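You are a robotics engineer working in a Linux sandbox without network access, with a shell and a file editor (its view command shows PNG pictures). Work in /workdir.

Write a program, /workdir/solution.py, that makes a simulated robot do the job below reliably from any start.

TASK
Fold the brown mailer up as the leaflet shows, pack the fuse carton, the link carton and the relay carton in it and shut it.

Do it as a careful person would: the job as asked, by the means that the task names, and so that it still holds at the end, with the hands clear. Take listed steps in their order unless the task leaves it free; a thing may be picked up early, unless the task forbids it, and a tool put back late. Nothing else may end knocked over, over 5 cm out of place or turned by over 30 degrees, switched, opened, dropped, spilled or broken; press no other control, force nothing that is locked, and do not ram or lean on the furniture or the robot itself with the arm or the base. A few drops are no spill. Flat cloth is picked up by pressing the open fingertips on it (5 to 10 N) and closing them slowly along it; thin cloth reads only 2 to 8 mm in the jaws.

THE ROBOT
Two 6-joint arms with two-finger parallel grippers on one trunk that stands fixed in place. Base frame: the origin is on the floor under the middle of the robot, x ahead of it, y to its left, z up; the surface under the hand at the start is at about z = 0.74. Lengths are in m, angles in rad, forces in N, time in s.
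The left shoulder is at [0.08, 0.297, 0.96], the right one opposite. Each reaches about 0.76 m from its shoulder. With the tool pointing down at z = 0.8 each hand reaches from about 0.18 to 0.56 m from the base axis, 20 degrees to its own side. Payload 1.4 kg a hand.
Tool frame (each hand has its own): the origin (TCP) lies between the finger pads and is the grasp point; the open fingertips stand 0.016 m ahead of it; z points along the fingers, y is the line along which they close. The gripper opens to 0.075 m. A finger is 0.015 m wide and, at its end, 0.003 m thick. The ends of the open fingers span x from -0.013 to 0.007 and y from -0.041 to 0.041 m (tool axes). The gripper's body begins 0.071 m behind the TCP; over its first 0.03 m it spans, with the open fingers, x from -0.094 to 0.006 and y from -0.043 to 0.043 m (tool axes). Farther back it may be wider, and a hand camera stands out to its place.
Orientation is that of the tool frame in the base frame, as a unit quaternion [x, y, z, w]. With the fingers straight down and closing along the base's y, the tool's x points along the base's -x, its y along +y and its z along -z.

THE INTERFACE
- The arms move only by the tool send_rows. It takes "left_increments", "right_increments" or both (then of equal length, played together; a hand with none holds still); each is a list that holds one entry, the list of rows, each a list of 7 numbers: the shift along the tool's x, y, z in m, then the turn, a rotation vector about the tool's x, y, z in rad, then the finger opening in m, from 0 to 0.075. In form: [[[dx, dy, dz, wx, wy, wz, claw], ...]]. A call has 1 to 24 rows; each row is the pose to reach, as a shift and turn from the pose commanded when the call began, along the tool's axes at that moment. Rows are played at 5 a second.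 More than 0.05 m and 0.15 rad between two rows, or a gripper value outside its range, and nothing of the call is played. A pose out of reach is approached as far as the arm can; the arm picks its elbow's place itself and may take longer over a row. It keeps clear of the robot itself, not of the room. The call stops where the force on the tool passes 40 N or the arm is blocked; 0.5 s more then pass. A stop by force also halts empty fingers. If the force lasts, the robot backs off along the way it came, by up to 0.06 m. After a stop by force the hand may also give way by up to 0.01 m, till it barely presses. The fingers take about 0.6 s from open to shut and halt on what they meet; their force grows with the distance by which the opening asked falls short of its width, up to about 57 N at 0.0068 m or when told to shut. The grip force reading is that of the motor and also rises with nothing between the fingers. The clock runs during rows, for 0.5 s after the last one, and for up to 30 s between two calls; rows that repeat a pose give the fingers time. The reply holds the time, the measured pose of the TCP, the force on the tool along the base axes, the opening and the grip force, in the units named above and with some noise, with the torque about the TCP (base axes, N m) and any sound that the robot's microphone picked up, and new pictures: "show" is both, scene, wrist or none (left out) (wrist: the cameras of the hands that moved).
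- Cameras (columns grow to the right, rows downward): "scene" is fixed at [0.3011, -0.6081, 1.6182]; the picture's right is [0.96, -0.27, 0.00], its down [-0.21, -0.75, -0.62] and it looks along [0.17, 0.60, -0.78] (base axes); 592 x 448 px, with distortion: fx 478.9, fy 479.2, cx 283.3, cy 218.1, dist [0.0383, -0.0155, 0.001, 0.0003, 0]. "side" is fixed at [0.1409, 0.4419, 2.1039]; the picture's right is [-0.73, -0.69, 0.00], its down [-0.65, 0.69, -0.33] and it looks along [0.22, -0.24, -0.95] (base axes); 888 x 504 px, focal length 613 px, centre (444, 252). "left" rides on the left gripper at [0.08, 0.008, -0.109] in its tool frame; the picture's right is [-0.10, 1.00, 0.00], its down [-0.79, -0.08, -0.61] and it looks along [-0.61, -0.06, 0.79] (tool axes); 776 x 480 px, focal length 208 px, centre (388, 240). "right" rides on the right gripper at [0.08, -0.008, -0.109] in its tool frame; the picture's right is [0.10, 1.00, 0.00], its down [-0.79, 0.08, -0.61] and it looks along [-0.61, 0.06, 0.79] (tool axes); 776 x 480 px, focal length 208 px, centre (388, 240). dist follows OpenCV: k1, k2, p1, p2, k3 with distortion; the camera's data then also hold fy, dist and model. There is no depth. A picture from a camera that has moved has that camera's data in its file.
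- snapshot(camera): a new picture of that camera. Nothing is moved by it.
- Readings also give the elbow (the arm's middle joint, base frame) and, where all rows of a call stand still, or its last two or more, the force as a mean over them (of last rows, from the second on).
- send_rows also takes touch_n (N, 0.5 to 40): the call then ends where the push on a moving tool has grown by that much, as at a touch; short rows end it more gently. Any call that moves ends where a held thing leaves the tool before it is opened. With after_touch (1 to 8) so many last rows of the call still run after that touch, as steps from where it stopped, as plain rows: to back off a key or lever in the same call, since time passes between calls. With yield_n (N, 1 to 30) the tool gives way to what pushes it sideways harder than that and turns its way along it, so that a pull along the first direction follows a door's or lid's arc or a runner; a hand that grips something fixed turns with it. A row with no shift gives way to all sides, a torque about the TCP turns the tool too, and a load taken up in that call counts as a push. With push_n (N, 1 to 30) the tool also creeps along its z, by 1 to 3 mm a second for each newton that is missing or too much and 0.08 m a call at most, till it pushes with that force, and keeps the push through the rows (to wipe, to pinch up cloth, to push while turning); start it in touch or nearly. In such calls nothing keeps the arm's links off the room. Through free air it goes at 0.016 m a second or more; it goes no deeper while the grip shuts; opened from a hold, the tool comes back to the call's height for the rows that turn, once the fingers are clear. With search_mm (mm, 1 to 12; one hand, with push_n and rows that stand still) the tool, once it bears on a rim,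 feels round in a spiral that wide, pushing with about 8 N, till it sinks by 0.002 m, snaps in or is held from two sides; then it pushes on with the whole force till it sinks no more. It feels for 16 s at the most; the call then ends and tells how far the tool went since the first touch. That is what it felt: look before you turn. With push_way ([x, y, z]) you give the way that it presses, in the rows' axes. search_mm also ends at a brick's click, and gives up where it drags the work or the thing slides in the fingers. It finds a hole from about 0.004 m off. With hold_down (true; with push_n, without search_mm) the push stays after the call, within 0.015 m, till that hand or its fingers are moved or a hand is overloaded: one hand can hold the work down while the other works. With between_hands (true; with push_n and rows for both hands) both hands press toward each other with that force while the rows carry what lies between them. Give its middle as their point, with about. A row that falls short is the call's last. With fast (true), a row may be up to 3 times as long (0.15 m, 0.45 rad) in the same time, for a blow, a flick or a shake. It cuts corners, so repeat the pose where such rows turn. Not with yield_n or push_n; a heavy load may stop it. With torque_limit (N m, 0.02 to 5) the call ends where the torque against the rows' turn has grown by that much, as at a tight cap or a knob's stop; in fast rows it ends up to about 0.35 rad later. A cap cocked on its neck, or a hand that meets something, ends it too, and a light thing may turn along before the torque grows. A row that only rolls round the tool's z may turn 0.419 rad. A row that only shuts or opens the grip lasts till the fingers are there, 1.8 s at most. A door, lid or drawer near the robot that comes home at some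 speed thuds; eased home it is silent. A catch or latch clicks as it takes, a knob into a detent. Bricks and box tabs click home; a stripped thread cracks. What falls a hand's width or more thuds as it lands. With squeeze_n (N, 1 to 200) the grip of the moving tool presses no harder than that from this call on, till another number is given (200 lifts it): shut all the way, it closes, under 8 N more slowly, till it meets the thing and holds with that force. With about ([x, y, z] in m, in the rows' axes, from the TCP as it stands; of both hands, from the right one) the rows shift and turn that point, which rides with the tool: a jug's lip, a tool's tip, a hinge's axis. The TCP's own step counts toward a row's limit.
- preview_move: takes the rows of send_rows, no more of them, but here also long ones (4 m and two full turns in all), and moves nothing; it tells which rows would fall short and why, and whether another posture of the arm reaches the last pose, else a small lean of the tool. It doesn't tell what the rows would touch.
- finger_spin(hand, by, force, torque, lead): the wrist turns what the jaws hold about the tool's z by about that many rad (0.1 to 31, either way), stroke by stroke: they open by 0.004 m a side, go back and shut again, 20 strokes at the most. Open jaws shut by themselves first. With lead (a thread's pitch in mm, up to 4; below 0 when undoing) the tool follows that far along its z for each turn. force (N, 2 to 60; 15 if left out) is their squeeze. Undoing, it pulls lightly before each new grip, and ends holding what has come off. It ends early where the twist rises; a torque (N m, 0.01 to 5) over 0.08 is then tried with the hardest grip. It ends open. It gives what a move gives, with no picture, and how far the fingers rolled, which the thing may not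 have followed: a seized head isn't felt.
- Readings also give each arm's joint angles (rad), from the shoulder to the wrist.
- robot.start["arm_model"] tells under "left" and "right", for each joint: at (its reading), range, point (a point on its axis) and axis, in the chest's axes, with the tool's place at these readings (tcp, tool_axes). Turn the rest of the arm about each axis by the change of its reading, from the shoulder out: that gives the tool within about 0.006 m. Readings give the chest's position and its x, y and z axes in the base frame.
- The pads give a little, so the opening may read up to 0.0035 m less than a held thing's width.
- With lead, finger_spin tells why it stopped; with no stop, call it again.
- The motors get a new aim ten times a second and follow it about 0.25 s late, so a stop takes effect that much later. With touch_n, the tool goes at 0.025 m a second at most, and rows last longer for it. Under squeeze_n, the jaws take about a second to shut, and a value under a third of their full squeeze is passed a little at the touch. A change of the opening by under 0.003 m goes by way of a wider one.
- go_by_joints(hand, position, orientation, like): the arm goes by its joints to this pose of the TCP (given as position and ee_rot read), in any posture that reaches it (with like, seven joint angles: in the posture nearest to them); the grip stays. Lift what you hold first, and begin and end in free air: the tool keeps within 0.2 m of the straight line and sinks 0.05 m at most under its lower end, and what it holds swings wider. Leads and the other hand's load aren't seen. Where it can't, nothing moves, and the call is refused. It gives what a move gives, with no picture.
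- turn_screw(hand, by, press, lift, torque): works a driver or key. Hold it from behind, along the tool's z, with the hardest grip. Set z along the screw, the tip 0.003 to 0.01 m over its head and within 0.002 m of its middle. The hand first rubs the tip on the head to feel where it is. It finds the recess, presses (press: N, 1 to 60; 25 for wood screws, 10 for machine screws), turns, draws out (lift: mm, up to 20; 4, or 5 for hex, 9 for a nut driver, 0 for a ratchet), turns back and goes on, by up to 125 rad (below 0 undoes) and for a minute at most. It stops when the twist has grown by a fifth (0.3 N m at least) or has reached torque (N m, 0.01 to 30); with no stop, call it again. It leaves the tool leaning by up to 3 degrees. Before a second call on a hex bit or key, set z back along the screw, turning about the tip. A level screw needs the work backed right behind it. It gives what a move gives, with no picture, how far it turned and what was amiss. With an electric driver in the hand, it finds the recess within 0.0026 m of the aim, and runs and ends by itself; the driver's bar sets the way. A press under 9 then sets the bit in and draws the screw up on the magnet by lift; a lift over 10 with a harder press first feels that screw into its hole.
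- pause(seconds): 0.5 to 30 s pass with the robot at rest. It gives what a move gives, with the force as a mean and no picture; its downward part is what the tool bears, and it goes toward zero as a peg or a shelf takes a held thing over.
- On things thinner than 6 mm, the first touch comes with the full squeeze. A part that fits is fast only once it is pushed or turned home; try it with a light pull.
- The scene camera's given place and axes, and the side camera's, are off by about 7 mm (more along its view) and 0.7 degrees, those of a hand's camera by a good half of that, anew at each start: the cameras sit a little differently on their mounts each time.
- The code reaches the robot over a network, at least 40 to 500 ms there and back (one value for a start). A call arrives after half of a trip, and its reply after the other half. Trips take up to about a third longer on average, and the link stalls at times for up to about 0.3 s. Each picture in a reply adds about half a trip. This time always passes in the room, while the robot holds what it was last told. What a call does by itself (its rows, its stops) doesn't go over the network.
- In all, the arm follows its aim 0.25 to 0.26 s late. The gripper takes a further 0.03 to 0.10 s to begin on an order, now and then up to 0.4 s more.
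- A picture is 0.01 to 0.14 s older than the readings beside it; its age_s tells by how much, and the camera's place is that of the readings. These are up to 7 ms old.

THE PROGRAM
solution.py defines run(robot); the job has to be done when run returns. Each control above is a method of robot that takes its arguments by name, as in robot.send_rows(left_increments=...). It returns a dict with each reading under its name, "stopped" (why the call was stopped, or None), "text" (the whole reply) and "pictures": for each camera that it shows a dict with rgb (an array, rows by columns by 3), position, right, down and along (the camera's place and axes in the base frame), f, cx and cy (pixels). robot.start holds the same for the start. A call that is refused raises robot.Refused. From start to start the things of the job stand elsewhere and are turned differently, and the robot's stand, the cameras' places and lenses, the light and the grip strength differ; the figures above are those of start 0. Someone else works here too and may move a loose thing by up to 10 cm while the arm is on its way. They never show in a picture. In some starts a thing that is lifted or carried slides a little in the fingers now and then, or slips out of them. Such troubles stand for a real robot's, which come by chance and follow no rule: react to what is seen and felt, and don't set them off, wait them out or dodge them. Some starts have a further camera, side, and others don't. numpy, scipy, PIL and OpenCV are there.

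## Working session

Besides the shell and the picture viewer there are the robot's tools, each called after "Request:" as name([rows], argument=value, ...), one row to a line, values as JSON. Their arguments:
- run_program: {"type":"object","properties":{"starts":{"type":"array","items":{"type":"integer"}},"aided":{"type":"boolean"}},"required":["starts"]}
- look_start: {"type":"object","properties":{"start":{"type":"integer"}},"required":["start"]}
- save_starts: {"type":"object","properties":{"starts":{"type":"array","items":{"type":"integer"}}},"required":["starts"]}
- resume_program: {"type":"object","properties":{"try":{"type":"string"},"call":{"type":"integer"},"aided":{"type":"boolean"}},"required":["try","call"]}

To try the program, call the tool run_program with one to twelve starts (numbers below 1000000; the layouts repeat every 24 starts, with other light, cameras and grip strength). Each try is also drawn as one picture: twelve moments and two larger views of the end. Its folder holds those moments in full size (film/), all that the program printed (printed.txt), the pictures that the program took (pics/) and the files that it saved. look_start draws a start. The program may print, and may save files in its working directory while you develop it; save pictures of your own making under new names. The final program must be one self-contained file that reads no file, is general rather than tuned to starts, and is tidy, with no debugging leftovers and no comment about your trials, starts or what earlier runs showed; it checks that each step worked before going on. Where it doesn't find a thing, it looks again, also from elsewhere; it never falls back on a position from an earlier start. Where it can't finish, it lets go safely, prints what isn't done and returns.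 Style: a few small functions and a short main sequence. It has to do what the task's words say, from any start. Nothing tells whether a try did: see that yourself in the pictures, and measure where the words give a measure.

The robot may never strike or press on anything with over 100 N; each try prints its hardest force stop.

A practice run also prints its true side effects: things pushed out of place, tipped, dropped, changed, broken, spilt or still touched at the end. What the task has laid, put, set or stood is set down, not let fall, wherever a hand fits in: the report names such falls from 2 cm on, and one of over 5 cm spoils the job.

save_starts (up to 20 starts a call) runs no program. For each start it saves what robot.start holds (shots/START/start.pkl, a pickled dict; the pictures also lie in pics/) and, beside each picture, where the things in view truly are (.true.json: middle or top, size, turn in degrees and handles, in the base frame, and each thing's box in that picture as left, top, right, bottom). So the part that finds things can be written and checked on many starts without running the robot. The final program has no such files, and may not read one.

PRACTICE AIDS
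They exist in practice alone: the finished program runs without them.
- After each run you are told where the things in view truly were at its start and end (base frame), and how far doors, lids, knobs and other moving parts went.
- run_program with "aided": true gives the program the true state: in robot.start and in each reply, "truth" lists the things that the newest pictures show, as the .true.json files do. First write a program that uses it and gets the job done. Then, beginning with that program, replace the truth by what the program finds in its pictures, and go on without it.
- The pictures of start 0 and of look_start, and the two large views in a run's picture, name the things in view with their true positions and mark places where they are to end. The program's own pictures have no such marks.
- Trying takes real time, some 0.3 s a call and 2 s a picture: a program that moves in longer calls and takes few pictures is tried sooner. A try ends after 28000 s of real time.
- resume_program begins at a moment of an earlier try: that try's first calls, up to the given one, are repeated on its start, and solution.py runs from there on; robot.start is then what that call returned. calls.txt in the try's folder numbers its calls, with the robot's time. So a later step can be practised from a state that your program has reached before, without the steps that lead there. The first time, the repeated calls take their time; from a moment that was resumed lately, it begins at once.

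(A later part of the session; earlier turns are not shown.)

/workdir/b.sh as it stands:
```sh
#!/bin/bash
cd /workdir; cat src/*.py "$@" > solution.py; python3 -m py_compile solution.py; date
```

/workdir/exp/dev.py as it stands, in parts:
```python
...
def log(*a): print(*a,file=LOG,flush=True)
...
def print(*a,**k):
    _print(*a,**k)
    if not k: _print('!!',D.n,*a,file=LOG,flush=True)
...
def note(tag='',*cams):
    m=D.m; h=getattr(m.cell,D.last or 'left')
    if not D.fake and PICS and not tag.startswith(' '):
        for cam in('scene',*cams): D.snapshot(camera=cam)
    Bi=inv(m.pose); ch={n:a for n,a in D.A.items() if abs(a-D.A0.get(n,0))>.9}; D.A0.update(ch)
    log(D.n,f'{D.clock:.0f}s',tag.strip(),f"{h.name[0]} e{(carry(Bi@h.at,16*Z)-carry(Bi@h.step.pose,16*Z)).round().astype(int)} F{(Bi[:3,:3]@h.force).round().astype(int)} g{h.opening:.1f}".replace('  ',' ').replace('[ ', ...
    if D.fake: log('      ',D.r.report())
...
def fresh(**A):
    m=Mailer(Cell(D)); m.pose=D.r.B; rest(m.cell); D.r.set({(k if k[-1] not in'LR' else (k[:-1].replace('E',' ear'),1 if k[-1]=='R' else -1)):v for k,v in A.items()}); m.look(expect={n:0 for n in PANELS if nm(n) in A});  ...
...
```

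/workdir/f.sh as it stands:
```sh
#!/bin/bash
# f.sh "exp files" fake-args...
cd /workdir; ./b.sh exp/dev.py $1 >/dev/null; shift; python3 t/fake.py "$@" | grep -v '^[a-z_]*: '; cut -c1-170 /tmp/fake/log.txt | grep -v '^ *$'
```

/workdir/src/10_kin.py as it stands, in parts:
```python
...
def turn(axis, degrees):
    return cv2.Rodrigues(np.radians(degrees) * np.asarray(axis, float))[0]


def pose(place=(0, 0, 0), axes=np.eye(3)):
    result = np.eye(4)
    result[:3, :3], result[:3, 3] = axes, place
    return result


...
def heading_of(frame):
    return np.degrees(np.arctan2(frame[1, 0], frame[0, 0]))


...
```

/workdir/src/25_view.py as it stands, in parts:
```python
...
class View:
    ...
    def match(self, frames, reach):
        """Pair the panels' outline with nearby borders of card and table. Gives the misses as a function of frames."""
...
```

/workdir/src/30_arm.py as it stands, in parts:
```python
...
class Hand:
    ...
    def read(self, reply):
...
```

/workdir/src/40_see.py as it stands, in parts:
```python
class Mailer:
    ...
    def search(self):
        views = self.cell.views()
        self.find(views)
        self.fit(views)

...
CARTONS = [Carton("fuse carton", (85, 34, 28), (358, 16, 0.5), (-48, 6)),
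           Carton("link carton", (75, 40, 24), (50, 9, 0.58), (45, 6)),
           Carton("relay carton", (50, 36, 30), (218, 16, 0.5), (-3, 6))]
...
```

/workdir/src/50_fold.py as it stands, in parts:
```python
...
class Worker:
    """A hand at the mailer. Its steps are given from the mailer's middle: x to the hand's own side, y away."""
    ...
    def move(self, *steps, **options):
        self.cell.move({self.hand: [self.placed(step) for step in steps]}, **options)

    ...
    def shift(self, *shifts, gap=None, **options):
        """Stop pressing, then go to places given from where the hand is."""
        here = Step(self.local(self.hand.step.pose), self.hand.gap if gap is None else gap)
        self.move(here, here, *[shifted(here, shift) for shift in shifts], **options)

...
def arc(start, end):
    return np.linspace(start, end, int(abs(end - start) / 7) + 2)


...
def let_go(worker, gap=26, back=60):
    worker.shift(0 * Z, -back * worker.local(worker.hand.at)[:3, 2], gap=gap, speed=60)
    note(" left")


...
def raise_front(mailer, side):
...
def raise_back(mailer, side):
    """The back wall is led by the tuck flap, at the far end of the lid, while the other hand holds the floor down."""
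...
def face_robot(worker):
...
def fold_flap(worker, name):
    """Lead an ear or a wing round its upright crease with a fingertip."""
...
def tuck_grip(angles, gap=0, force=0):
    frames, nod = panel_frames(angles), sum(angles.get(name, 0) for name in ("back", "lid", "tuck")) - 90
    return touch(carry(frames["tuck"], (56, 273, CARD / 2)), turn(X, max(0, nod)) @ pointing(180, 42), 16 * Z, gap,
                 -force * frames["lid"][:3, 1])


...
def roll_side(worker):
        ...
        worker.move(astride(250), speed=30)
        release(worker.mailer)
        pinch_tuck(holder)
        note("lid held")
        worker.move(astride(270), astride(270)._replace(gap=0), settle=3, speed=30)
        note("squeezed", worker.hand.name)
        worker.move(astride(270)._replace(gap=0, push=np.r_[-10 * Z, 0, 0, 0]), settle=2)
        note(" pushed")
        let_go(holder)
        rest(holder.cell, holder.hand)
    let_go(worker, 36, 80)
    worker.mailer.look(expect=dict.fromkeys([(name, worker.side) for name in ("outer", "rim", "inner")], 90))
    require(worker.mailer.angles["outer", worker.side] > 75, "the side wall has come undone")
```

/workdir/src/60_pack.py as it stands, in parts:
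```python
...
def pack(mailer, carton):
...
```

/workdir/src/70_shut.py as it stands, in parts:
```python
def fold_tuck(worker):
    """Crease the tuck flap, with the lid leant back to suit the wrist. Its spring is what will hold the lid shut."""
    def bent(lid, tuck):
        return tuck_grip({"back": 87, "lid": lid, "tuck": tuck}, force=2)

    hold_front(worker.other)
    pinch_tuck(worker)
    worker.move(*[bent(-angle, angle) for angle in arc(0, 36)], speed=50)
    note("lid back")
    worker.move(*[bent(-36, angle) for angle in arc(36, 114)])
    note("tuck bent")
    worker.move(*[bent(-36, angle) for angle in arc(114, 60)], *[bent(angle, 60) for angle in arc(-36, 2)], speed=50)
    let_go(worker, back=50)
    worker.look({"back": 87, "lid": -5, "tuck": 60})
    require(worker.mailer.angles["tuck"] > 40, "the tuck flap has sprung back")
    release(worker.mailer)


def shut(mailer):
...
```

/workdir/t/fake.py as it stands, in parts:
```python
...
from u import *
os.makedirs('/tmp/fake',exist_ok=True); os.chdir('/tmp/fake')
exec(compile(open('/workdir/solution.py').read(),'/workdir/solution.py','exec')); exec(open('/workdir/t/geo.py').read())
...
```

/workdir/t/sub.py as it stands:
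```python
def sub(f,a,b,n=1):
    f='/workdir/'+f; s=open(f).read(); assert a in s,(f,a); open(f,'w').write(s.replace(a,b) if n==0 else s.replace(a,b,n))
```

```bash
cd /workdir && python3 - <<'E'
exec(open('/workdir/t/sub.py').read())
sub('src/50_fold.py',"max(0, nod)","max(6, nod)")
sub('src/70_shut.py','''    def bent(lid, tuck):
        return tuck_grip({"back": 87, "lid": lid, "tuck": tuck}, force=2)

''','''    steps = [tuck_grip({"back": 87, "lid": -0.33 * angle, "tuck": angle}, force=2) for angle in arc(12, 114)]
    steps += [tuck_grip({"back": 88, "lid": 0.7 * (60 - angle), "tuck": angle}, force=2) for angle in arc(114, 58)]
''')
sub('src/70_shut.py','''    worker.move(*[bent(-angle, angle) for angle in arc(0, 36)], speed=50)
    note("lid back")
    worker.move(*[bent(-36, angle) for angle in arc(36, 114)])
    note("tuck bent")
    worker.move(*[bent(-36, angle) for angle in arc(114, 60)], *[bent(angle, 60) for angle in arc(-36, 2)], speed=50)
''','''    worker.move(*steps[:16], speed=60)
    note("tuck bent")
    worker.move(*steps[16:], speed=60)
''')
E
cat > exp/f3.py <<'E'
def go():
    d=D.r.d
    for k in CARTONS:
        F=D.r.B@pose([*k.place,3.1],turn(Z,90))@inv(D.r.K[k.name]); a=D.r.m.body(k.name).jntadr[0]; a=D.r.m.jnt_qposadr[a]; d.qpos[a:a+7]=np.r_[F[:3,3]/1000,np.roll(Rotation.from_matrix(F[:3,:3]).as_quat(),1)]
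    m=fresh(front=84,back=85,tuck=-7,frontEL=90,frontER=90,backEL=90,backER=90,outerL=90,outerR=90,rimL=90,rimR=90,innerL=90,innerR=90,wingL=84,wingR=84); L,R=Worker(m,-1),Worker(m,1)
    note('x'); fold_tuck(L); shut(m)
E
time ./f.sh exp/f3.py 18 428 0 -90 | tail -n +3 | head -70
```

```text
7 9s hold front r e[0 0 0] F[0 -1 8] g3.2  front=90
       Rf/front:57N
12 18s upright l e[0 -3 0] F[0 0 4] g3.1  back=88 lid=2 tuck=4
       Lf/tuck:63N Rf/front:63N
13 22s tuck bent l e[0 0 3] F[-1 0 4] g3.1 (429, -1, -90, 0) back=83 lid=-31 tuck=112
       Lf/tuck:62N Rf/front:60N Lf/wingL:3 LF/wingL:3
15 26s left l e[0 0 0] F[1 0 0] g26.0  back=85 lid=-4 tuck=65
       Lf/tuck:64N Rf/front:60N Lf/wingL:3 LF/wingL:4 Rm5/tuck:5
17 28s left r e[0 0 0] F[-1 0 0] g26.0  front=84
       Rf/front:59N
22 41s lid 55 l e[0 2 1] F[-1 1 1] g-4.0  back=91 lid=53 wingR=88 wingL=88
       Lf/lid:2N Lf/tuck:1 Lf/wingL:1
25 48s tuck 112 r e[1 1 0] F[0 -3 1] g-4.0 (434, 0, -88, 0) back=84 lid=64 tuck=90
       Rf/tuck:3N Lf/lid:2N Lf/wingL:9
26 49s in 59 l e[0 2 1] F[-1 1 1] g-4.0 (437, 1, -86, 0) back=87 lid=65 tuck=87
       Rf/tuck:2N Lf/lid:2N
27 50s in 63 l e[0 2 2] F[-1 1 2] g-4.0 (438, 1, -86, 0) back=88 lid=67 tuck=82
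       Rf/tuck:2N Lf/lid:2N
28 50s in 67 l e[1 1 2] F[-1 0 2] g-4.0 (439, 1, -85, 0) back=90 lid=68 tuck=79
       Rf/tuck:2N Lf/lid:2N
29 51s in 70 l e[1 1 3] F[-1 0 2] g-4.0 (440, 1, -85, 0) back=91 lid=69 tuck=76
       Rf/tuck:2N Lf/lid:2N
29 51s in l e[1 1 3] F[-1 0 2] g-4.0  
31 57s pressed l e[2 3 7] F[-5 -1 14] g-4.0  front=91 lid=86 tuck=51
       Lf/lid:15N Rf/tuck:1N
35 64s shut l e[0 0 0] F[0 0 0] g60.0  front=84 lid=57 tuck=65
       Lf/lid:15N Lf/wingL:0 Lf/tuck:5
TROUBLE the lid has come up again
END 35 64s real 14s (440, 1, -85, 0) {'fuse carton': (438, 48, 743, 3, 0), 'link carton': (441, -46, 743, 3, 0), 'relay carton': (439, 3, 743, 3, 0)} front=84 back=91 lid
!! 35 dry run ok
real	0m14.731s
user	0m14.700s
sys	0m0.121s
```

```bash
cd /workdir && python3 - <<'E'
exec(open('/workdir/t/sub.py').read())
sub('src/50_fold.py',"        let_go(holder)\n","        holder.shift(0 * Z, [70, -10, 0], gap=40)\n")
E
cat > exp/f0.py <<'E'
def go():
    m=fresh(front=22,tuck=22); side=1 if abs(heading_of(m.pose))<90 else -1
    raise_front(m,side); raise_back(m,-side); first,second=Worker(m,side),Worker(m,-side); face_robot(second)
    for w,n in product((first,second),("back ear","front ear")): fold_flap(w,n)
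    roll_side(second); roll_side(first); pack(m,CARTONS[0])
E
sed -i "s#os.makedirs('/tmp/fake',exist_ok=True); os.chdir('/tmp/fake')#FD='/tmp/fake'+os.environ.get('FD',''); os.makedirs(FD,exist_ok=True); os.chdir(FD)#" t/fake.py
./b.sh exp/dev.py exp/f0.py; (FD=1 python3 t/fake.py 18 398 30 180 & FD=2 python3 t/fake.py 18 398 -30 0; wait)
cat > t/odd.py <<'E'
# unexpected contacts / near misses in a fake log
import sys,re
tag=''
for l in open(sys.argv[1]):
    if not l.startswith('   '):
        tag=l.strip()
        if re.search('TROUBLE|!!|END',l): print(tag[:400])
    else:
        x=[t for t in l.split() if not re.match(r'[LR]f/(?!table|fuse|link|relay|[LR])',t) and (t[-1]=='N' or float(t.split(':')[1])<4) and not re.match(r'[LR]F/(rim|inner)',t)]
        if x: print(tag[:28],*x)
E
for i in 1 2; do python3 t/odd.py /tmp/fake$i/log.txt; done; grep -v '^  ' /tmp/fake2/log.txt | head -22 | cut -c1-150
```

```text
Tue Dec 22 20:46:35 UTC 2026
dry run ok
dry run ok
22 42s 98 r e[0 -2 1] F[0 1  Lf/table:3
28 52s over r e[0 -2 1] F[0  Lf/table:3
136 242s picked fuse carton  Lf/fuse:33N
141 249s down l e[-1 -1 0] F Lf/fuse:25N
142 252s packed l e[0 0 0] F Lf/fuse:25N
END 144 255s real 51s (416, 8, -89, 0) {'fuse carton': (420, 57, 743, 1, 0), 'link carton': (530, -385, 740, 0, 0), 'relay carton': (470, 462, 740, 0, 0)} front=84 back=84 lid=-0 tuck=-5 frontER=90 backER=90 outerR=90 rimR=90 innerR=90 wingR=-0 frontEL=90 backEL=90 outerL=90 rimL=90 innerL=90 wingL=-0
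!! 144 dry run ok
22 43s 98 l e[3 2 1] F[1 1 5 Rf/table:3
28 52s over l e[1 4 1] F[0 0 Rf/table:3
115 206s down l e[-2 1 -1] F Rf/table:3
116 208s under 30.0 r e[1 0  Rf/table:3
136 242s picked fuse carton  Lf/fuse:33N
141 250s down l e[-1 -1 0] F Lf/fuse:25N
142 253s packed l e[0 0 0] F Lf/fuse:25N
END 144 255s real 49s (415, 2, -90, 0) {'fuse carton': (420, 51, 743, 0, 0), 'link carton': (530, -385, 740, 0, 0), 'relay carton': (470, 462, 740, 0, 0)} front=84 back=84 lid=-0 tuck=-4 frontER=90 backER=90 outerR=90 rimR=90 innerR=90 wingR=-0 frontEL=90 backEL=90 outerL=90 rimL=90 innerL=90 wingL=-0
!! 144 dry run ok
5 9s scoop r e[0 1 2] F[0 0 0] g3.1 (398, -27, 0, 0) front=37 tuck=21
9 14s over r e[0 5 2] F[-1 4 8] g3.2  front=138
12 21s left r e[0 0 0] F[1 0 0] g26.0 (395, 34, -2, 0) front=80
17 30s scoop l e[0 -1 1] F[0 0 0] g3.1 (398, 32, -2, 0) tuck=37
22 43s 98 l e[3 2 1] F[1 1 5] g3.1 (401, 33, -1, 0) back=95 lid=4 tuck=-21
28 52s over l e[1 4 1] F[0 0 2] g2.9 (399, 35, -2, 0) back=137 lid=5 tuck=-29
30 59s left l e[0 0 0] F[0 -1 0] g26.0 (394, 21, -1, 0) back=77 lid=-0 tuck=-4
37 66s hold front l e[-1 -1 0] F[0 0 8] g3.1 (393, 20, -1, 0) front=90
47 85s over r e[2 2 0] F[2 0 1] g-4.0 (414, 8, -89, 0) front=92 backER=142
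57 104s over r e[3 4 0] F[2 1 0] g-4.1 (415, 8, -90, 0) frontER=152 backER=83
61 111s left l e[0 0 0] F[1 0 0] g26.0 (419, 8, -90, 0) front=80 frontER=88
67 120s hold front r e[1 0 0] F[0 -1 8] g3.1  front=90
73 131s over l e[-1 2 1] F[-2 -1 1] g-4.0 (424, 3, -91, 0) backEL=140
83 150s over l e[0 5 1] F[-1 1 1] g-4.1 (418, 1, -90, 0) frontEL=145 backEL=83
89 160s lifted r e[2 1 -1] F[0 0 -1] g3.2 (416, 1, -90, 15) front=76 back=74 outerR=2 frontEL=85
91 165s down r e[5 -2 -5] F[-1 0 7] g3.2 (415, -4, -90, 0) front=90 back=77 outerR=0 outerL=5 rimL=3 innerL=3
92 166s under 30.0 l e[-1 1 -1] F[-2 0 -1] g-4.0 (415, -5, -90, 0) outerL=25 rimL=2 innerL=2
93 169s under 60.0 l e[-1 -1 -1] F[-1 0 -1] g-4.0  outerL=55
94 172s under 90.0 l e[-1 -1 -1] F[-2 -1 0] g-4.0  frontEL=89 backEL=88 outerL=84
95 173s astride 120 l e[-1 -1 -1] F[-2 -1 1] g39.2 (415, -6, -90, 0) backEL=90 outerL=90 rimL=23 innerL=3
96 175s astride 150 l e[-1 0 0] F[-2 -1 1] g70.3  frontEL=90 backEL=93 rimL=52 innerL=4
97 177s astride 180 l e[1 0 3] F[-3 -1 3] g60.1  back=80 backEL=97 rimL=77 innerL=8
```

```bash
cd /workdir && cat > exp/e.py <<'E'
_attempt=attempt
def attempt(m,work,*a):
    log(D.n,'==',work.__name__)
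    return work(*a) if work in(roll_side,fold_tuck,shut,raise_back,raise_front) else _attempt(m,work,*a)
E
./b.sh exp/dev.py exp/e.py
```

```text
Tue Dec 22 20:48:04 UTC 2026
```

Request:
run_program(starts=[18,22], aided=true)

```text
start 18: the program ran to its end; ended at 251 s after 161 calls; force stops 1, the hardest at 40 N; side effects: mailer is still touched; picture: runs/050_start18/film.png
truly, at the start (base frame, m): brown mailer middle [0.409, -0.043, 0.741], turned -93.0 degrees; fuse carton middle [0.433, 0.261, 0.754], turned -68.0 degrees; brown mailer inside top [0.413, -0.043, 0.743], turned -93.0 degrees; link carton middle [0.328, -0.363, 0.752], turned -79.0 degrees; relay carton middle [0.325, 0.262, 0.755], turned -172.0 degrees; brown mailer right front ear middle [0.313, -0.165, 0.741], turned to -0.0 degrees (shut 90.0, open 0.0); brown mailer front wall middle [0.319, -0.038, 0.741], turned to 0.0 degrees (shut 90.0, open 0.0); brown mailer right outer wall middle [0.402, -0.178, 0.741], turned to -0.0 degrees (shut 90.0, open 0.0); brown mailer right wall top middle [0.4, -0.213, 0.741], turned to 0.0 degrees (shut 90.0, open 0.0); brown mailer right inner wall middle [0.398, -0.247, 0.741], turned to 0.0 degrees (shut 90.0, open 0.0); brown mailer right back ear middle [0.491, -0.174, 0.741], turned to 0.0 degrees (shut 90.0, open 0.0); brown mailer back wall middle [0.499, -0.048, 0.741], turned to -0.0 degrees (shut 90.0, open 0.0); brown mailer left front ear middle [0.326, 0.087, 0.741], turned to -0.0 degrees (shut 90.0, open 0.0); brown mailer left outer wall middle [0.416, 0.092, 0.741], turned to -0.0 degrees (shut 90.0, open 0.0); brown mailer left wall top middle [0.418, 0.126, 0.741], turned to 0.0 degrees (shut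 90.0, open 0.0); brown mailer left back ear middle [0.504, 0.078, 0.741], turned to 0.0 degrees (shut 90.0, open 0.0)
truly, at the end (base frame, m): brown mailer middle [0.368, 0.035, 0.741], turned -172.0 degrees; fuse carton middle [0.512, 0.388, 0.754], turned 0.0 degrees; brown mailer inside top [0.369, 0.031, 0.743], turned -172.0 degrees; link carton middle [0.513, -0.384, 0.752], turned 0.0 degrees; relay carton middle [0.451, 0.465, 0.755], turned -180.0 degrees; brown mailer front wall middle [0.356, 0.125, 0.742], turned to 0.5 degrees (shut 90.0, open 0.0); brown mailer left front ear middle [0.481, 0.141, 0.742], turned to 0.1 degrees (shut 90.0, open 0.0); brown mailer left outer wall middle [0.502, 0.054, 0.742], turned to 0.0 degrees (shut 90.0, open 0.0); brown mailer right front ear middle [0.231, 0.106, 0.742], turned to 0.1 degrees (shut 90.0, open 0.0); brown mailer left wall top middle [0.536, 0.059, 0.742], turned to 0.2 degrees (shut 90.0, open 0.0); brown mailer back wall middle [0.381, -0.055, 0.742], turned to -0.0 degrees (shut 90.0, open 0.0); brown mailer right outer wall middle [0.234, 0.016, 0.742], turned to 0.2 degrees (shut 90.0, open 0.0); brown mailer left inner wall middle [0.57, 0.064, 0.742], turned to 0.1 degrees (shut 90.0, open 0.0); brown mailer left back ear middle [0.505, -0.036, 0.742], turned to 0.1 degrees (shut 90.0, open 0.0); brown mailer right wall top middle [0.2, 0.012, 0.742], turned to -0.0 degrees (shut 90.0, open 0.0); brown mailer right back ear middle [0.256, -0.071, 0.742], turned to 0.2 degrees (shut 90.0, open 0.0)
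truly, parts that move: brown mailer right front ear turns from 90 (shut) to 0 (open) degrees: -0 at the start, -0 to 0.1 on the way, 0.1 at the end; brown mailer front wall turns from 90 (shut) to 0 (open) degrees: 0 at the start, 0 to 0.5 on the way, 0.5 at the end; brown mailer right outer wall turns from 90 (shut) to 0 (open) degrees: -0 at the start, -0 to 0.2 on the way, 0.2 at the end; brown mailer right wall top turns from 90 (shut) to 0 (open) degrees: 0 at the start, 0 to 0 on the way, -0 at the end; brown mailer right inner wall turns from 90 (shut) to 0 (open) degrees: 0 at the start, 0 to 0 on the way, -0 at the end; brown mailer right back ear turns from 90 (shut) to 0 (open) degrees: 0 at the start, -0.1 to 0.2 on the way, 0.2 at the end; brown mailer back wall turns from 90 (shut) to 0 (open) degrees: -0 at the start, -0 to -0 on the way, -0 at the end; brown mailer left front ear turns from 90 (shut) to 0 (open) degrees: -0 at the start, -0.1 to 0.1 on the way, 0.1 at the end
park: a move was stopped: stopped in row 10 (left hand): the held thing left the tool; the commanded pose is now the measured one

start 22: the program ran to its end; ended at 723 s after 366 calls; force stops 0; side effects: mailer flap is still touched; mailer left side is still touched; mailer left inner is still touched; picture: runs/050_start22/film.png
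truly, at the start (base frame, m): brown mailer middle [0.454, 0.046, 0.741], turned -89.0 degrees; fuse carton middle [0.479, 0.416, 0.754], turned -91.0 degrees; brown mailer inside top [0.458, 0.046, 0.743], turned -89.0 degrees; link carton middle [0.613, -0.283, 0.752], turned -21.0 degrees; relay carton middle [0.624, 0.507, 0.755], turned 13.0 degrees; brown mailer right front ear middle [0.367, -0.082, 0.741], turned to -0.0 degrees (shut 90.0, open 0.0); brown mailer front wall middle [0.364, 0.044, 0.741], turned to 0.0 degrees (shut 90.0, open 0.0); brown mailer right outer wall middle [0.456, -0.089, 0.741], turned to -0.0 degrees (shut 90.0, open 0.0); brown mailer right wall top middle [0.456, -0.124, 0.741], turned to 0.0 degrees (shut 90.0, open 0.0); brown mailer left front ear middle [0.363, 0.171, 0.741], turned to -0.0 degrees (shut 90.0, open 0.0); brown mailer right inner wall middle [0.457, -0.158, 0.741], turned to 0.0 degrees (shut 90.0, open 0.0); brown mailer left outer wall middle [0.452, 0.181, 0.741], turned to -0.0 degrees (shut 90.0, open 0.0); brown mailer right back ear middle [0.545, -0.079, 0.741], turned to 0.0 degrees (shut 90.0, open 0.0); brown mailer back wall middle [0.545, 0.047, 0.741], turned to -0.0 degrees (shut 90.0, open 0.0); brown mailer left wall top middle [0.451, 0.216, 0.741], turned to 0.0 degrees (shut 90.0, open 0.0); brown mailer left inner wall middle [0.451, 0.25, 0.741], turned to 0.0 degrees (shut 90.0, open 0.0)
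truly, at the end (base frame, m): brown mailer middle [0.415, -0.002, 0.743], turned -89.0 degrees; fuse carton middle [0.519, 0.38, 0.754], turned 180.0 degrees; brown mailer inside top [0.419, -0.002, 0.745], turned -89.0 degrees; link carton middle [0.518, -0.39, 0.752], turned -1.0 degrees; relay carton middle [0.457, 0.454, 0.755], turned 0.0 degrees; brown mailer left inner wall middle [0.414, 0.085, 0.782], turned to 112.8 degrees (shut 90.0, open 0.0); brown mailer left outer wall middle [0.413, 0.102, 0.775], turned to 89.5 degrees (shut 90.0, open 0.0); brown mailer left wall top middle [0.413, 0.1, 0.809], turned to 44.2 degrees (shut 90.0, open 0.0); brown mailer left front ear middle [0.377, 0.098, 0.776], turned to 89.9 degrees (shut 90.0, open 0.0); brown mailer left back ear middle [0.452, 0.099, 0.778], turned to 89.4 degrees (shut 90.0, open 0.0); brown mailer tuck flap middle [0.496, 0.0, 0.947], turned to 14.5 degrees (shut 90.0, open 0.0); brown mailer right lid wing middle [0.494, -0.116, 0.863], turned to 0.1 degrees (shut 90.0, open 0.0); brown mailer left lid wing middle [0.49, 0.115, 0.863], turned to 0.1 degrees (shut 90.0, open 0.0); brown mailer front wall middle [0.352, -0.003, 0.774], turned to 82.8 degrees (shut 90.0, open 0.0); brown mailer back wall middle [0.48, -0.001, 0.775], turned to 79.8 degrees (shut 90.0, open 0.0); brown mailer lid middle [0.492, 0.0, 0.862], turned to 2.8 degrees (shut 90.0, open 0.0)
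truly, parts that move: brown mailer right front ear turns from 90 (shut) to 0 (open) degrees: -0 at the start, -5.9 to 156 on the way, 93.4 at the end; brown mailer front wall turns from 90 (shut) to 0 (open) degrees: 0 at the start, 0 to 138.7 on the way, 82.8 at the end; brown mailer right outer wall turns from 90 (shut) to 0 (open) degrees: -0 at the start, -0 to 1.9 on the way, 0.7 at the end; brown mailer right wall top turns from 90 (shut) to 0 (open) degrees: 0 at the start, -0.3 to 0.1 on the way, 0 at the end; brown mailer left front ear turns from 90 (shut) to 0 (open) degrees: -0 at the start, -5.9 to 151.7 on the way, 89.9 at the end; brown mailer right inner wall turns from 90 (shut) to 0 (open) degrees: 0 at the start, 0 to 0.3 on the way, -0 at the end; brown mailer left outer wall turns from 90 (shut) to 0 (open) degrees: -0 at the start, -1.6 to 90.6 on the way, 89.5 at the end; brown mailer right back ear turns from 90 (shut) to 0 (open) degrees: 0 at the start, -1.2 to 145.7 on the way, 86.9 at the end
```

```bash
cd /workdir && cut -c1-200 runs/050_start18/log.txt | grep -v 'locate.* 3 '; echo; cut -c1-170 runs/050_start22/log.txt | grep -v 'locate.* 3 '
```

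```text
0 == survey
57 calibrated (3838, np.float64(0.3)) [423.5 -45.1 -93.2] (409, -43, -93, 0) [-5.3  0.4 -2.4] [-3.1  0.3 -1.4]
57 == park
65    locate fuse  1 (433, 261, 754, -68, 0) [ 1. -2.  0.]
70 100s picked fuse carton l e[0 -1 -2] F[-1 -1 -3] g33.8 (409, -43, -93, 0) 
  # 71 {'stopped in row 10 (left hand)': 'the held thing left the tool; the commanded pose is now the measured one'} stopped in row 10 (left hand): the held thing left the tool; the commanded pose is 
!! 71 park: a move was stopped: stopped in row 10 (left hand): the held thing left the tool; the commanded pose is now the measured one
81    locate fuse  1 (463, 309, 754, -39, 0) [ 2. -1.  0.]
86 123s picked fuse carton l e[1 0 -1] F[0 1 -2] g34.0  
88 127s down l e[0 1 0] F[-1 4 3] g34.0  
89 == park
97    locate link  1 (328, -363, 752, -79, 0) [ 2. -1. -0.]
102 147s picked link carton r e[0 -1 -1] F[-1 0 -3] g39.6  
104 153s down r e[0 -2 1] F[-1 -4 4] g39.6  
105 == park
113    locate relay 1 (325, 262, 755, -172, 0) [1. 1. 0.]
118 171s picked relay carton l e[0 1 0] F[1 1 -3] g34.9  
120 176s down l e[-1 0 0] F[2 -5 1] g34.9  
121 == line_up
125    look 695 0.37 [-0. -0. -0.]   
130 196s drag 12 aimed [346.  -9.] -93 l e[0 0 -1] F[0 -1 -1] g0.0 (355, -18, -94, 0) 
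134    look 658 0.41 [-1. -1.  0.]   
139 216s drag 8 aimed [383.  23.] -154 l e[0 2 -1] F[0 -1 -2] g0.0 (356, 25, -140, 0) 
143    look 578 0.61 [-1. -0. -1.]   
148 234s drag 12 aimed [401.  30.] 176 l e[-1 -1 -1] F[-2 3 -1] g0.0 (367, 36, -172, 0) 
152    look 578 0.79 [-2. -0. -0.]   
153 == raise_front
157    look 407 0.18 [-1. -0.  0.]   
  # 161 {'stopped in row 2 (left hand)': 'the force on the tool passed its limit at 40 N (the readings are from after the stop); the commanded pose is now the measured one'} stopped in row 2 (left han
TROUBLE a move was stopped: stopped in row 2 (left hand): the force on the tool passed its limit at 40 N (the readings are from after the stop); the commanded pose is now the measured one
END 161 251s real 439s (368, 35, -172, 0) {'fuse carton': (512, 388, 754, 0, 0), 'link carton': (513, -384, 752, 0, 0), 'relay carton': (451, 465, 755, -180, 0)} frontER=0 front=0 outerR=0 rimR=-0 inn

0 == survey
57 calibrated (3936, np.float64(0.34)) [462.3  52.  -88.7] (454, 46, -89, 0) [-1.4 -0.2  1. ] [-5.5 -1.6 -1.9]
57 == park
65    locate fuse  1 (479, 416, 754, -91, 0) [-0.  3.  1.]
70 88s picked fuse carton l e[-1 -1 -2] F[-1 0 -2] g33.7 (454, 46, -89, 0) 
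72 93s down l e[0 -2 1] F[-1 1 7] g33.7  
73 == park
81    locate link  1 (613, -283, 752, -21, 0) [ 4. -1.  1.]
86 111s picked link carton r e[-1 -2 -3] F[-1 4 -3] g39.7  
88 115s down r e[0 -1 -1] F[-1 -3 3] g39.7  
89 == park
97    locate relay 1 (624, 507, 755, 13, 0) [3. 1. 0.]
102 132s picked relay carton l e[0 -1 -3] F[0 1 -2] g34.8  
104 136s down l e[2 -3 -1] F[1 -4 2] g34.8  
105 == line_up
109    look 693 0.49 [-0.  1. -0.]   
114 157s drag 12 aimed [342.  10.] -89 l e[0 0 -2] F[1 1 -2] g0.0 (366, 17, -89, 0) 
118    look 465 0.48 [1. 0. 0.]   
123 171s drag 6 aimed [378. -13.] -44 l e[-2 1 -2] F[0 0 -1] g0.0 (365, -17, -58, 0) 
127    look 529 0.69 [1. 1. 1.]   
132 185s drag 7 aimed [386. -27.] -23 l e[-1 0 -1] F[-1 -2 -1] g0.0 (371, -38, -31, 0) 
136    look 472 0.47 [1. 0. 0.]   
141 201s drag 12 aimed [400. -29.] 3 l e[0 -1 -1] F[-1 0 -2] g0.0 (374, -40, -7, 0) 
145    look 351 0.85 [2. 0. 0.]   
146 == raise_front
150    look 264 0.23 [ 1. -0. -0.]   
156 219s span 52 inside 6 g -18.1 r e[-3 3 -8] F[2 5 10] g44.6 (374, -40, -8, 0) front=11
161    look 264 0.15 [1. 0. 0.]   
165    look 269 0.18 [ 2. -0.  0.]   
171 237s span 41 inside 6 g -4.5 r e[-3 -1 -2] F[0 -1 17] g57.4 (373, -43, -8, 0) front=55
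177    look 269 0.19 [1. 0. 0.]   
181 250s scoop r e[0 1 3] F[0 -1 1] g2.7 (373, -39, -8, 0) front=37
186 316s over r e[2 1 3] F[0 2 4] g2.7 (375, -45, -8, 0) frontER=-6 front=139 frontEL=-6 outerL=-2
189 324s left r e[0 2 0] F[3 3 -1] g25.6 (392, 28, -3, 0) frontER=-1 front=83 frontEL=-1
194    look 416 0.55 [1. 0. 1.]   
194 == raise_back
198    look 341 0.37 [ 0. -1.  1.] front+3  
204 342s span 52 inside 10 g -24.3 l e[-2 -4 -11] F[3 0 5] g32.8 (391, 27, -3, 0) tuck=16
209    look 337 0.41 [ 1. -1. -0.] front+3  
213    look 337 0.44 [ 1. -1. -0.] front+4 tuck-3  
219 361s span 38 inside 9 g -5.2 l e[-4 2 -3] F[-2 2 15] g50.5 (391, 27, -2, 0) tuck=58
225    look 339 0.26 [ 0. -0.  0.]   
229 374s scoop l e[0 -1 1] F[1 0 0] g2.1 (392, 22, -3, 0) tuck=36
234 388s 98 l e[-3 2 -1] F[4 1 7] g2.1 (394, 23, -4, 0) back=92 lid=8 tuck=-21
241 459s over l e[0 3 1] F[0 -1 3] g2.1 (396, 27, -3, 0) back=137 backEL=-4 tuck=-31
243 466s left l e[-1 0 -1] F[0 0 1] g25.9 (389, 3, -3, 0) backER=-1 back=76 backEL=-1 lid=0 tuck=-6
248    look 423 0.34 [-1.  1.  0.] tuck+5  
248 == face_robot
252    look 285 0.39 [1. 1. 0.] tuck+6  
255 477s hold front l e[-1 0 -1] F[2 -2 10] g2.4 (389, 4, -3, 0) front=90
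262    look 634 0.44 [-1.  0. -0.]   
262 == fold_flap
266    look 393 0.34 [-1.  0. -0.] front-5  
271 520s over r e[0 1 -1] F[1 -1 2] g0.1 (408, -5, -89, 0) front=92 outerL=0 backER=146 back=70
276    look 391 0.5 [ 1.  1. -0.] front+4  
276 == fold_flap
281    look 579 0.54 [-2. -1. -0.]   
286 564s over r e[0 1 -2] F[0 2 -1] g0.1  frontER=156 backER=87
291    look 411 0.39 [-0.  1.  1.] front+5 frontER-6  
291 == fold_flap
292 573s left l e[-1 -2 -2] F[0 0 -1] g25.5 (409, -5, -90, 0) frontER=94 front=83
297    look 296 0.43 [-1.  0.  0.] backER+46 frontER-6 BAD 
300 585s hold front r e[2 1 -1] F[1 -3 8] g2.4 (410, -3, -90, 0) front=89
304    look 310 0.46 [0. 1. 0.] front-6 frontER-6  
309 618s over l e[-1 0 0] F[-1 0 1] g0.0  backEL=145
314    look 341 0.44 [-0.  0.  0.] backER+3 frontER-6  
314 == fold_flap
319    look 515 0.59 [-0. -3. -0.] backER+4 frontER-6  
324 662s over l e[-3 1 -2] F[1 0 -1] g0.0  frontEL=152 backEL=86
329    look 379 0.43 [1. 0. 0.] front-4 backER+6 frontER-5  
329 == roll_side
333    look 525 0.3 [-1.  1.  0.] front+5 backER+6 frontER-5  
335 676s lifted r e[0 0 -2] F[-1 0 -2] g2.4 (408, 0, -90, 13) front=77 outerR=2 frontEL=91
338 681s down r e[2 0 -2] F[1 1 15] g2.4 (410, -2, -89, 0) front=90 outerR=1 outerL=7 rimL=4 innerL=3
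339 683s under 30.0 l e[-1 1 -4] F[-3 2 -3] g0.0  outerL=16 rimL=10 innerL=10
340 686s under 60.0 l e[-2 -1 -2] F[-2 0 -1] g0.0 (411, -2, -89, 0) outerL=52 rimL=7 innerL=6
341 689s under 90.0 l e[0 0 -2] F[-2 -3 2] g0.0  outerL=84 rimL=6
343 691s astride 120 l e[0 2 5] F[-1 -1 4] g39.3  outerL=90 rimL=15 innerL=13 backEL=92
345 693s astride 150 l e[0 4 8] F[-8 0 7] g69.9  frontEL=98 rimL=36 backEL=95
347 695s astride 180 l e[0 5 4] F[-1 2 0] g59.3 (411, -3, -90, 0) rimL=57 innerL=27 backEL=100
349 698s astride 210 l e[0 5 3] F[-2 0 4] g45.3  frontEL=91 rimL=36 innerL=84 backEL=93
351 700s astride 240 l e[3 5 9] F[-10 -5 20] g32.6  outerL=90 rimL=25 innerL=108 backEL=89
353 703s astride 270 l e[9 5 11] F[-6 -8 26] g27.8  back=72 rimL=29 innerL=112
356 704s squeezed l e[9 5 11] F[-5 -8 26] g27.8  
358 708s left r e[1 1 -1] F[-1 0 -2] g26.6  front=83 back=74 rimL=27
363    look 401 0.63 [1. 2. 1.] backER+5 frontER-5 frontEL-3  
  # 366 {'stopped in row 6 (left hand)': 'the held thing left the tool; the commanded pose is now the measured one'} stopped in row 6 (left hand): the held thing left the
TROUBLE a move was stopped: stopped in row 6 (left hand): the held thing left the tool; the commanded pose is now the measured one
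END 366 723s real 1568s (415, -2, -89, 0) {'fuse carton': (519, 380, 754, 180, 0), 'link carton': (518, -390, 752, -1, 0), 'relay carton': (457, 454, 755, 0, 0)} frontER=
```

```bash
cd /workdir && ls && wc -l src/* exp/*.py
```

```text
__pycache__
b.sh
exp
f.sh
log.txt
pics
runs
shots
solution.py
src
start0
t
v
  101 src/10_kin.py
   47 src/20_model.py
  122 src/25_view.py
  150 src/30_arm.py
  106 src/40_see.py
  387 src/50_fold.py
   82 src/60_pack.py
   49 src/70_shut.py
   47 src/90_main.py
  283 exp/50_fold_049.py
   33 exp/cal.py
   95 exp/dev.py
    4 exp/e.py
   11 exp/e2.py
   14 exp/e_back.py
   10 exp/e_walls.py
    5 exp/f0.py
    4 exp/f1.py
    7 exp/f2.py
    6 exp/f3.py
   66 exp/p.py
   33 exp/q.py
 1662 total
```

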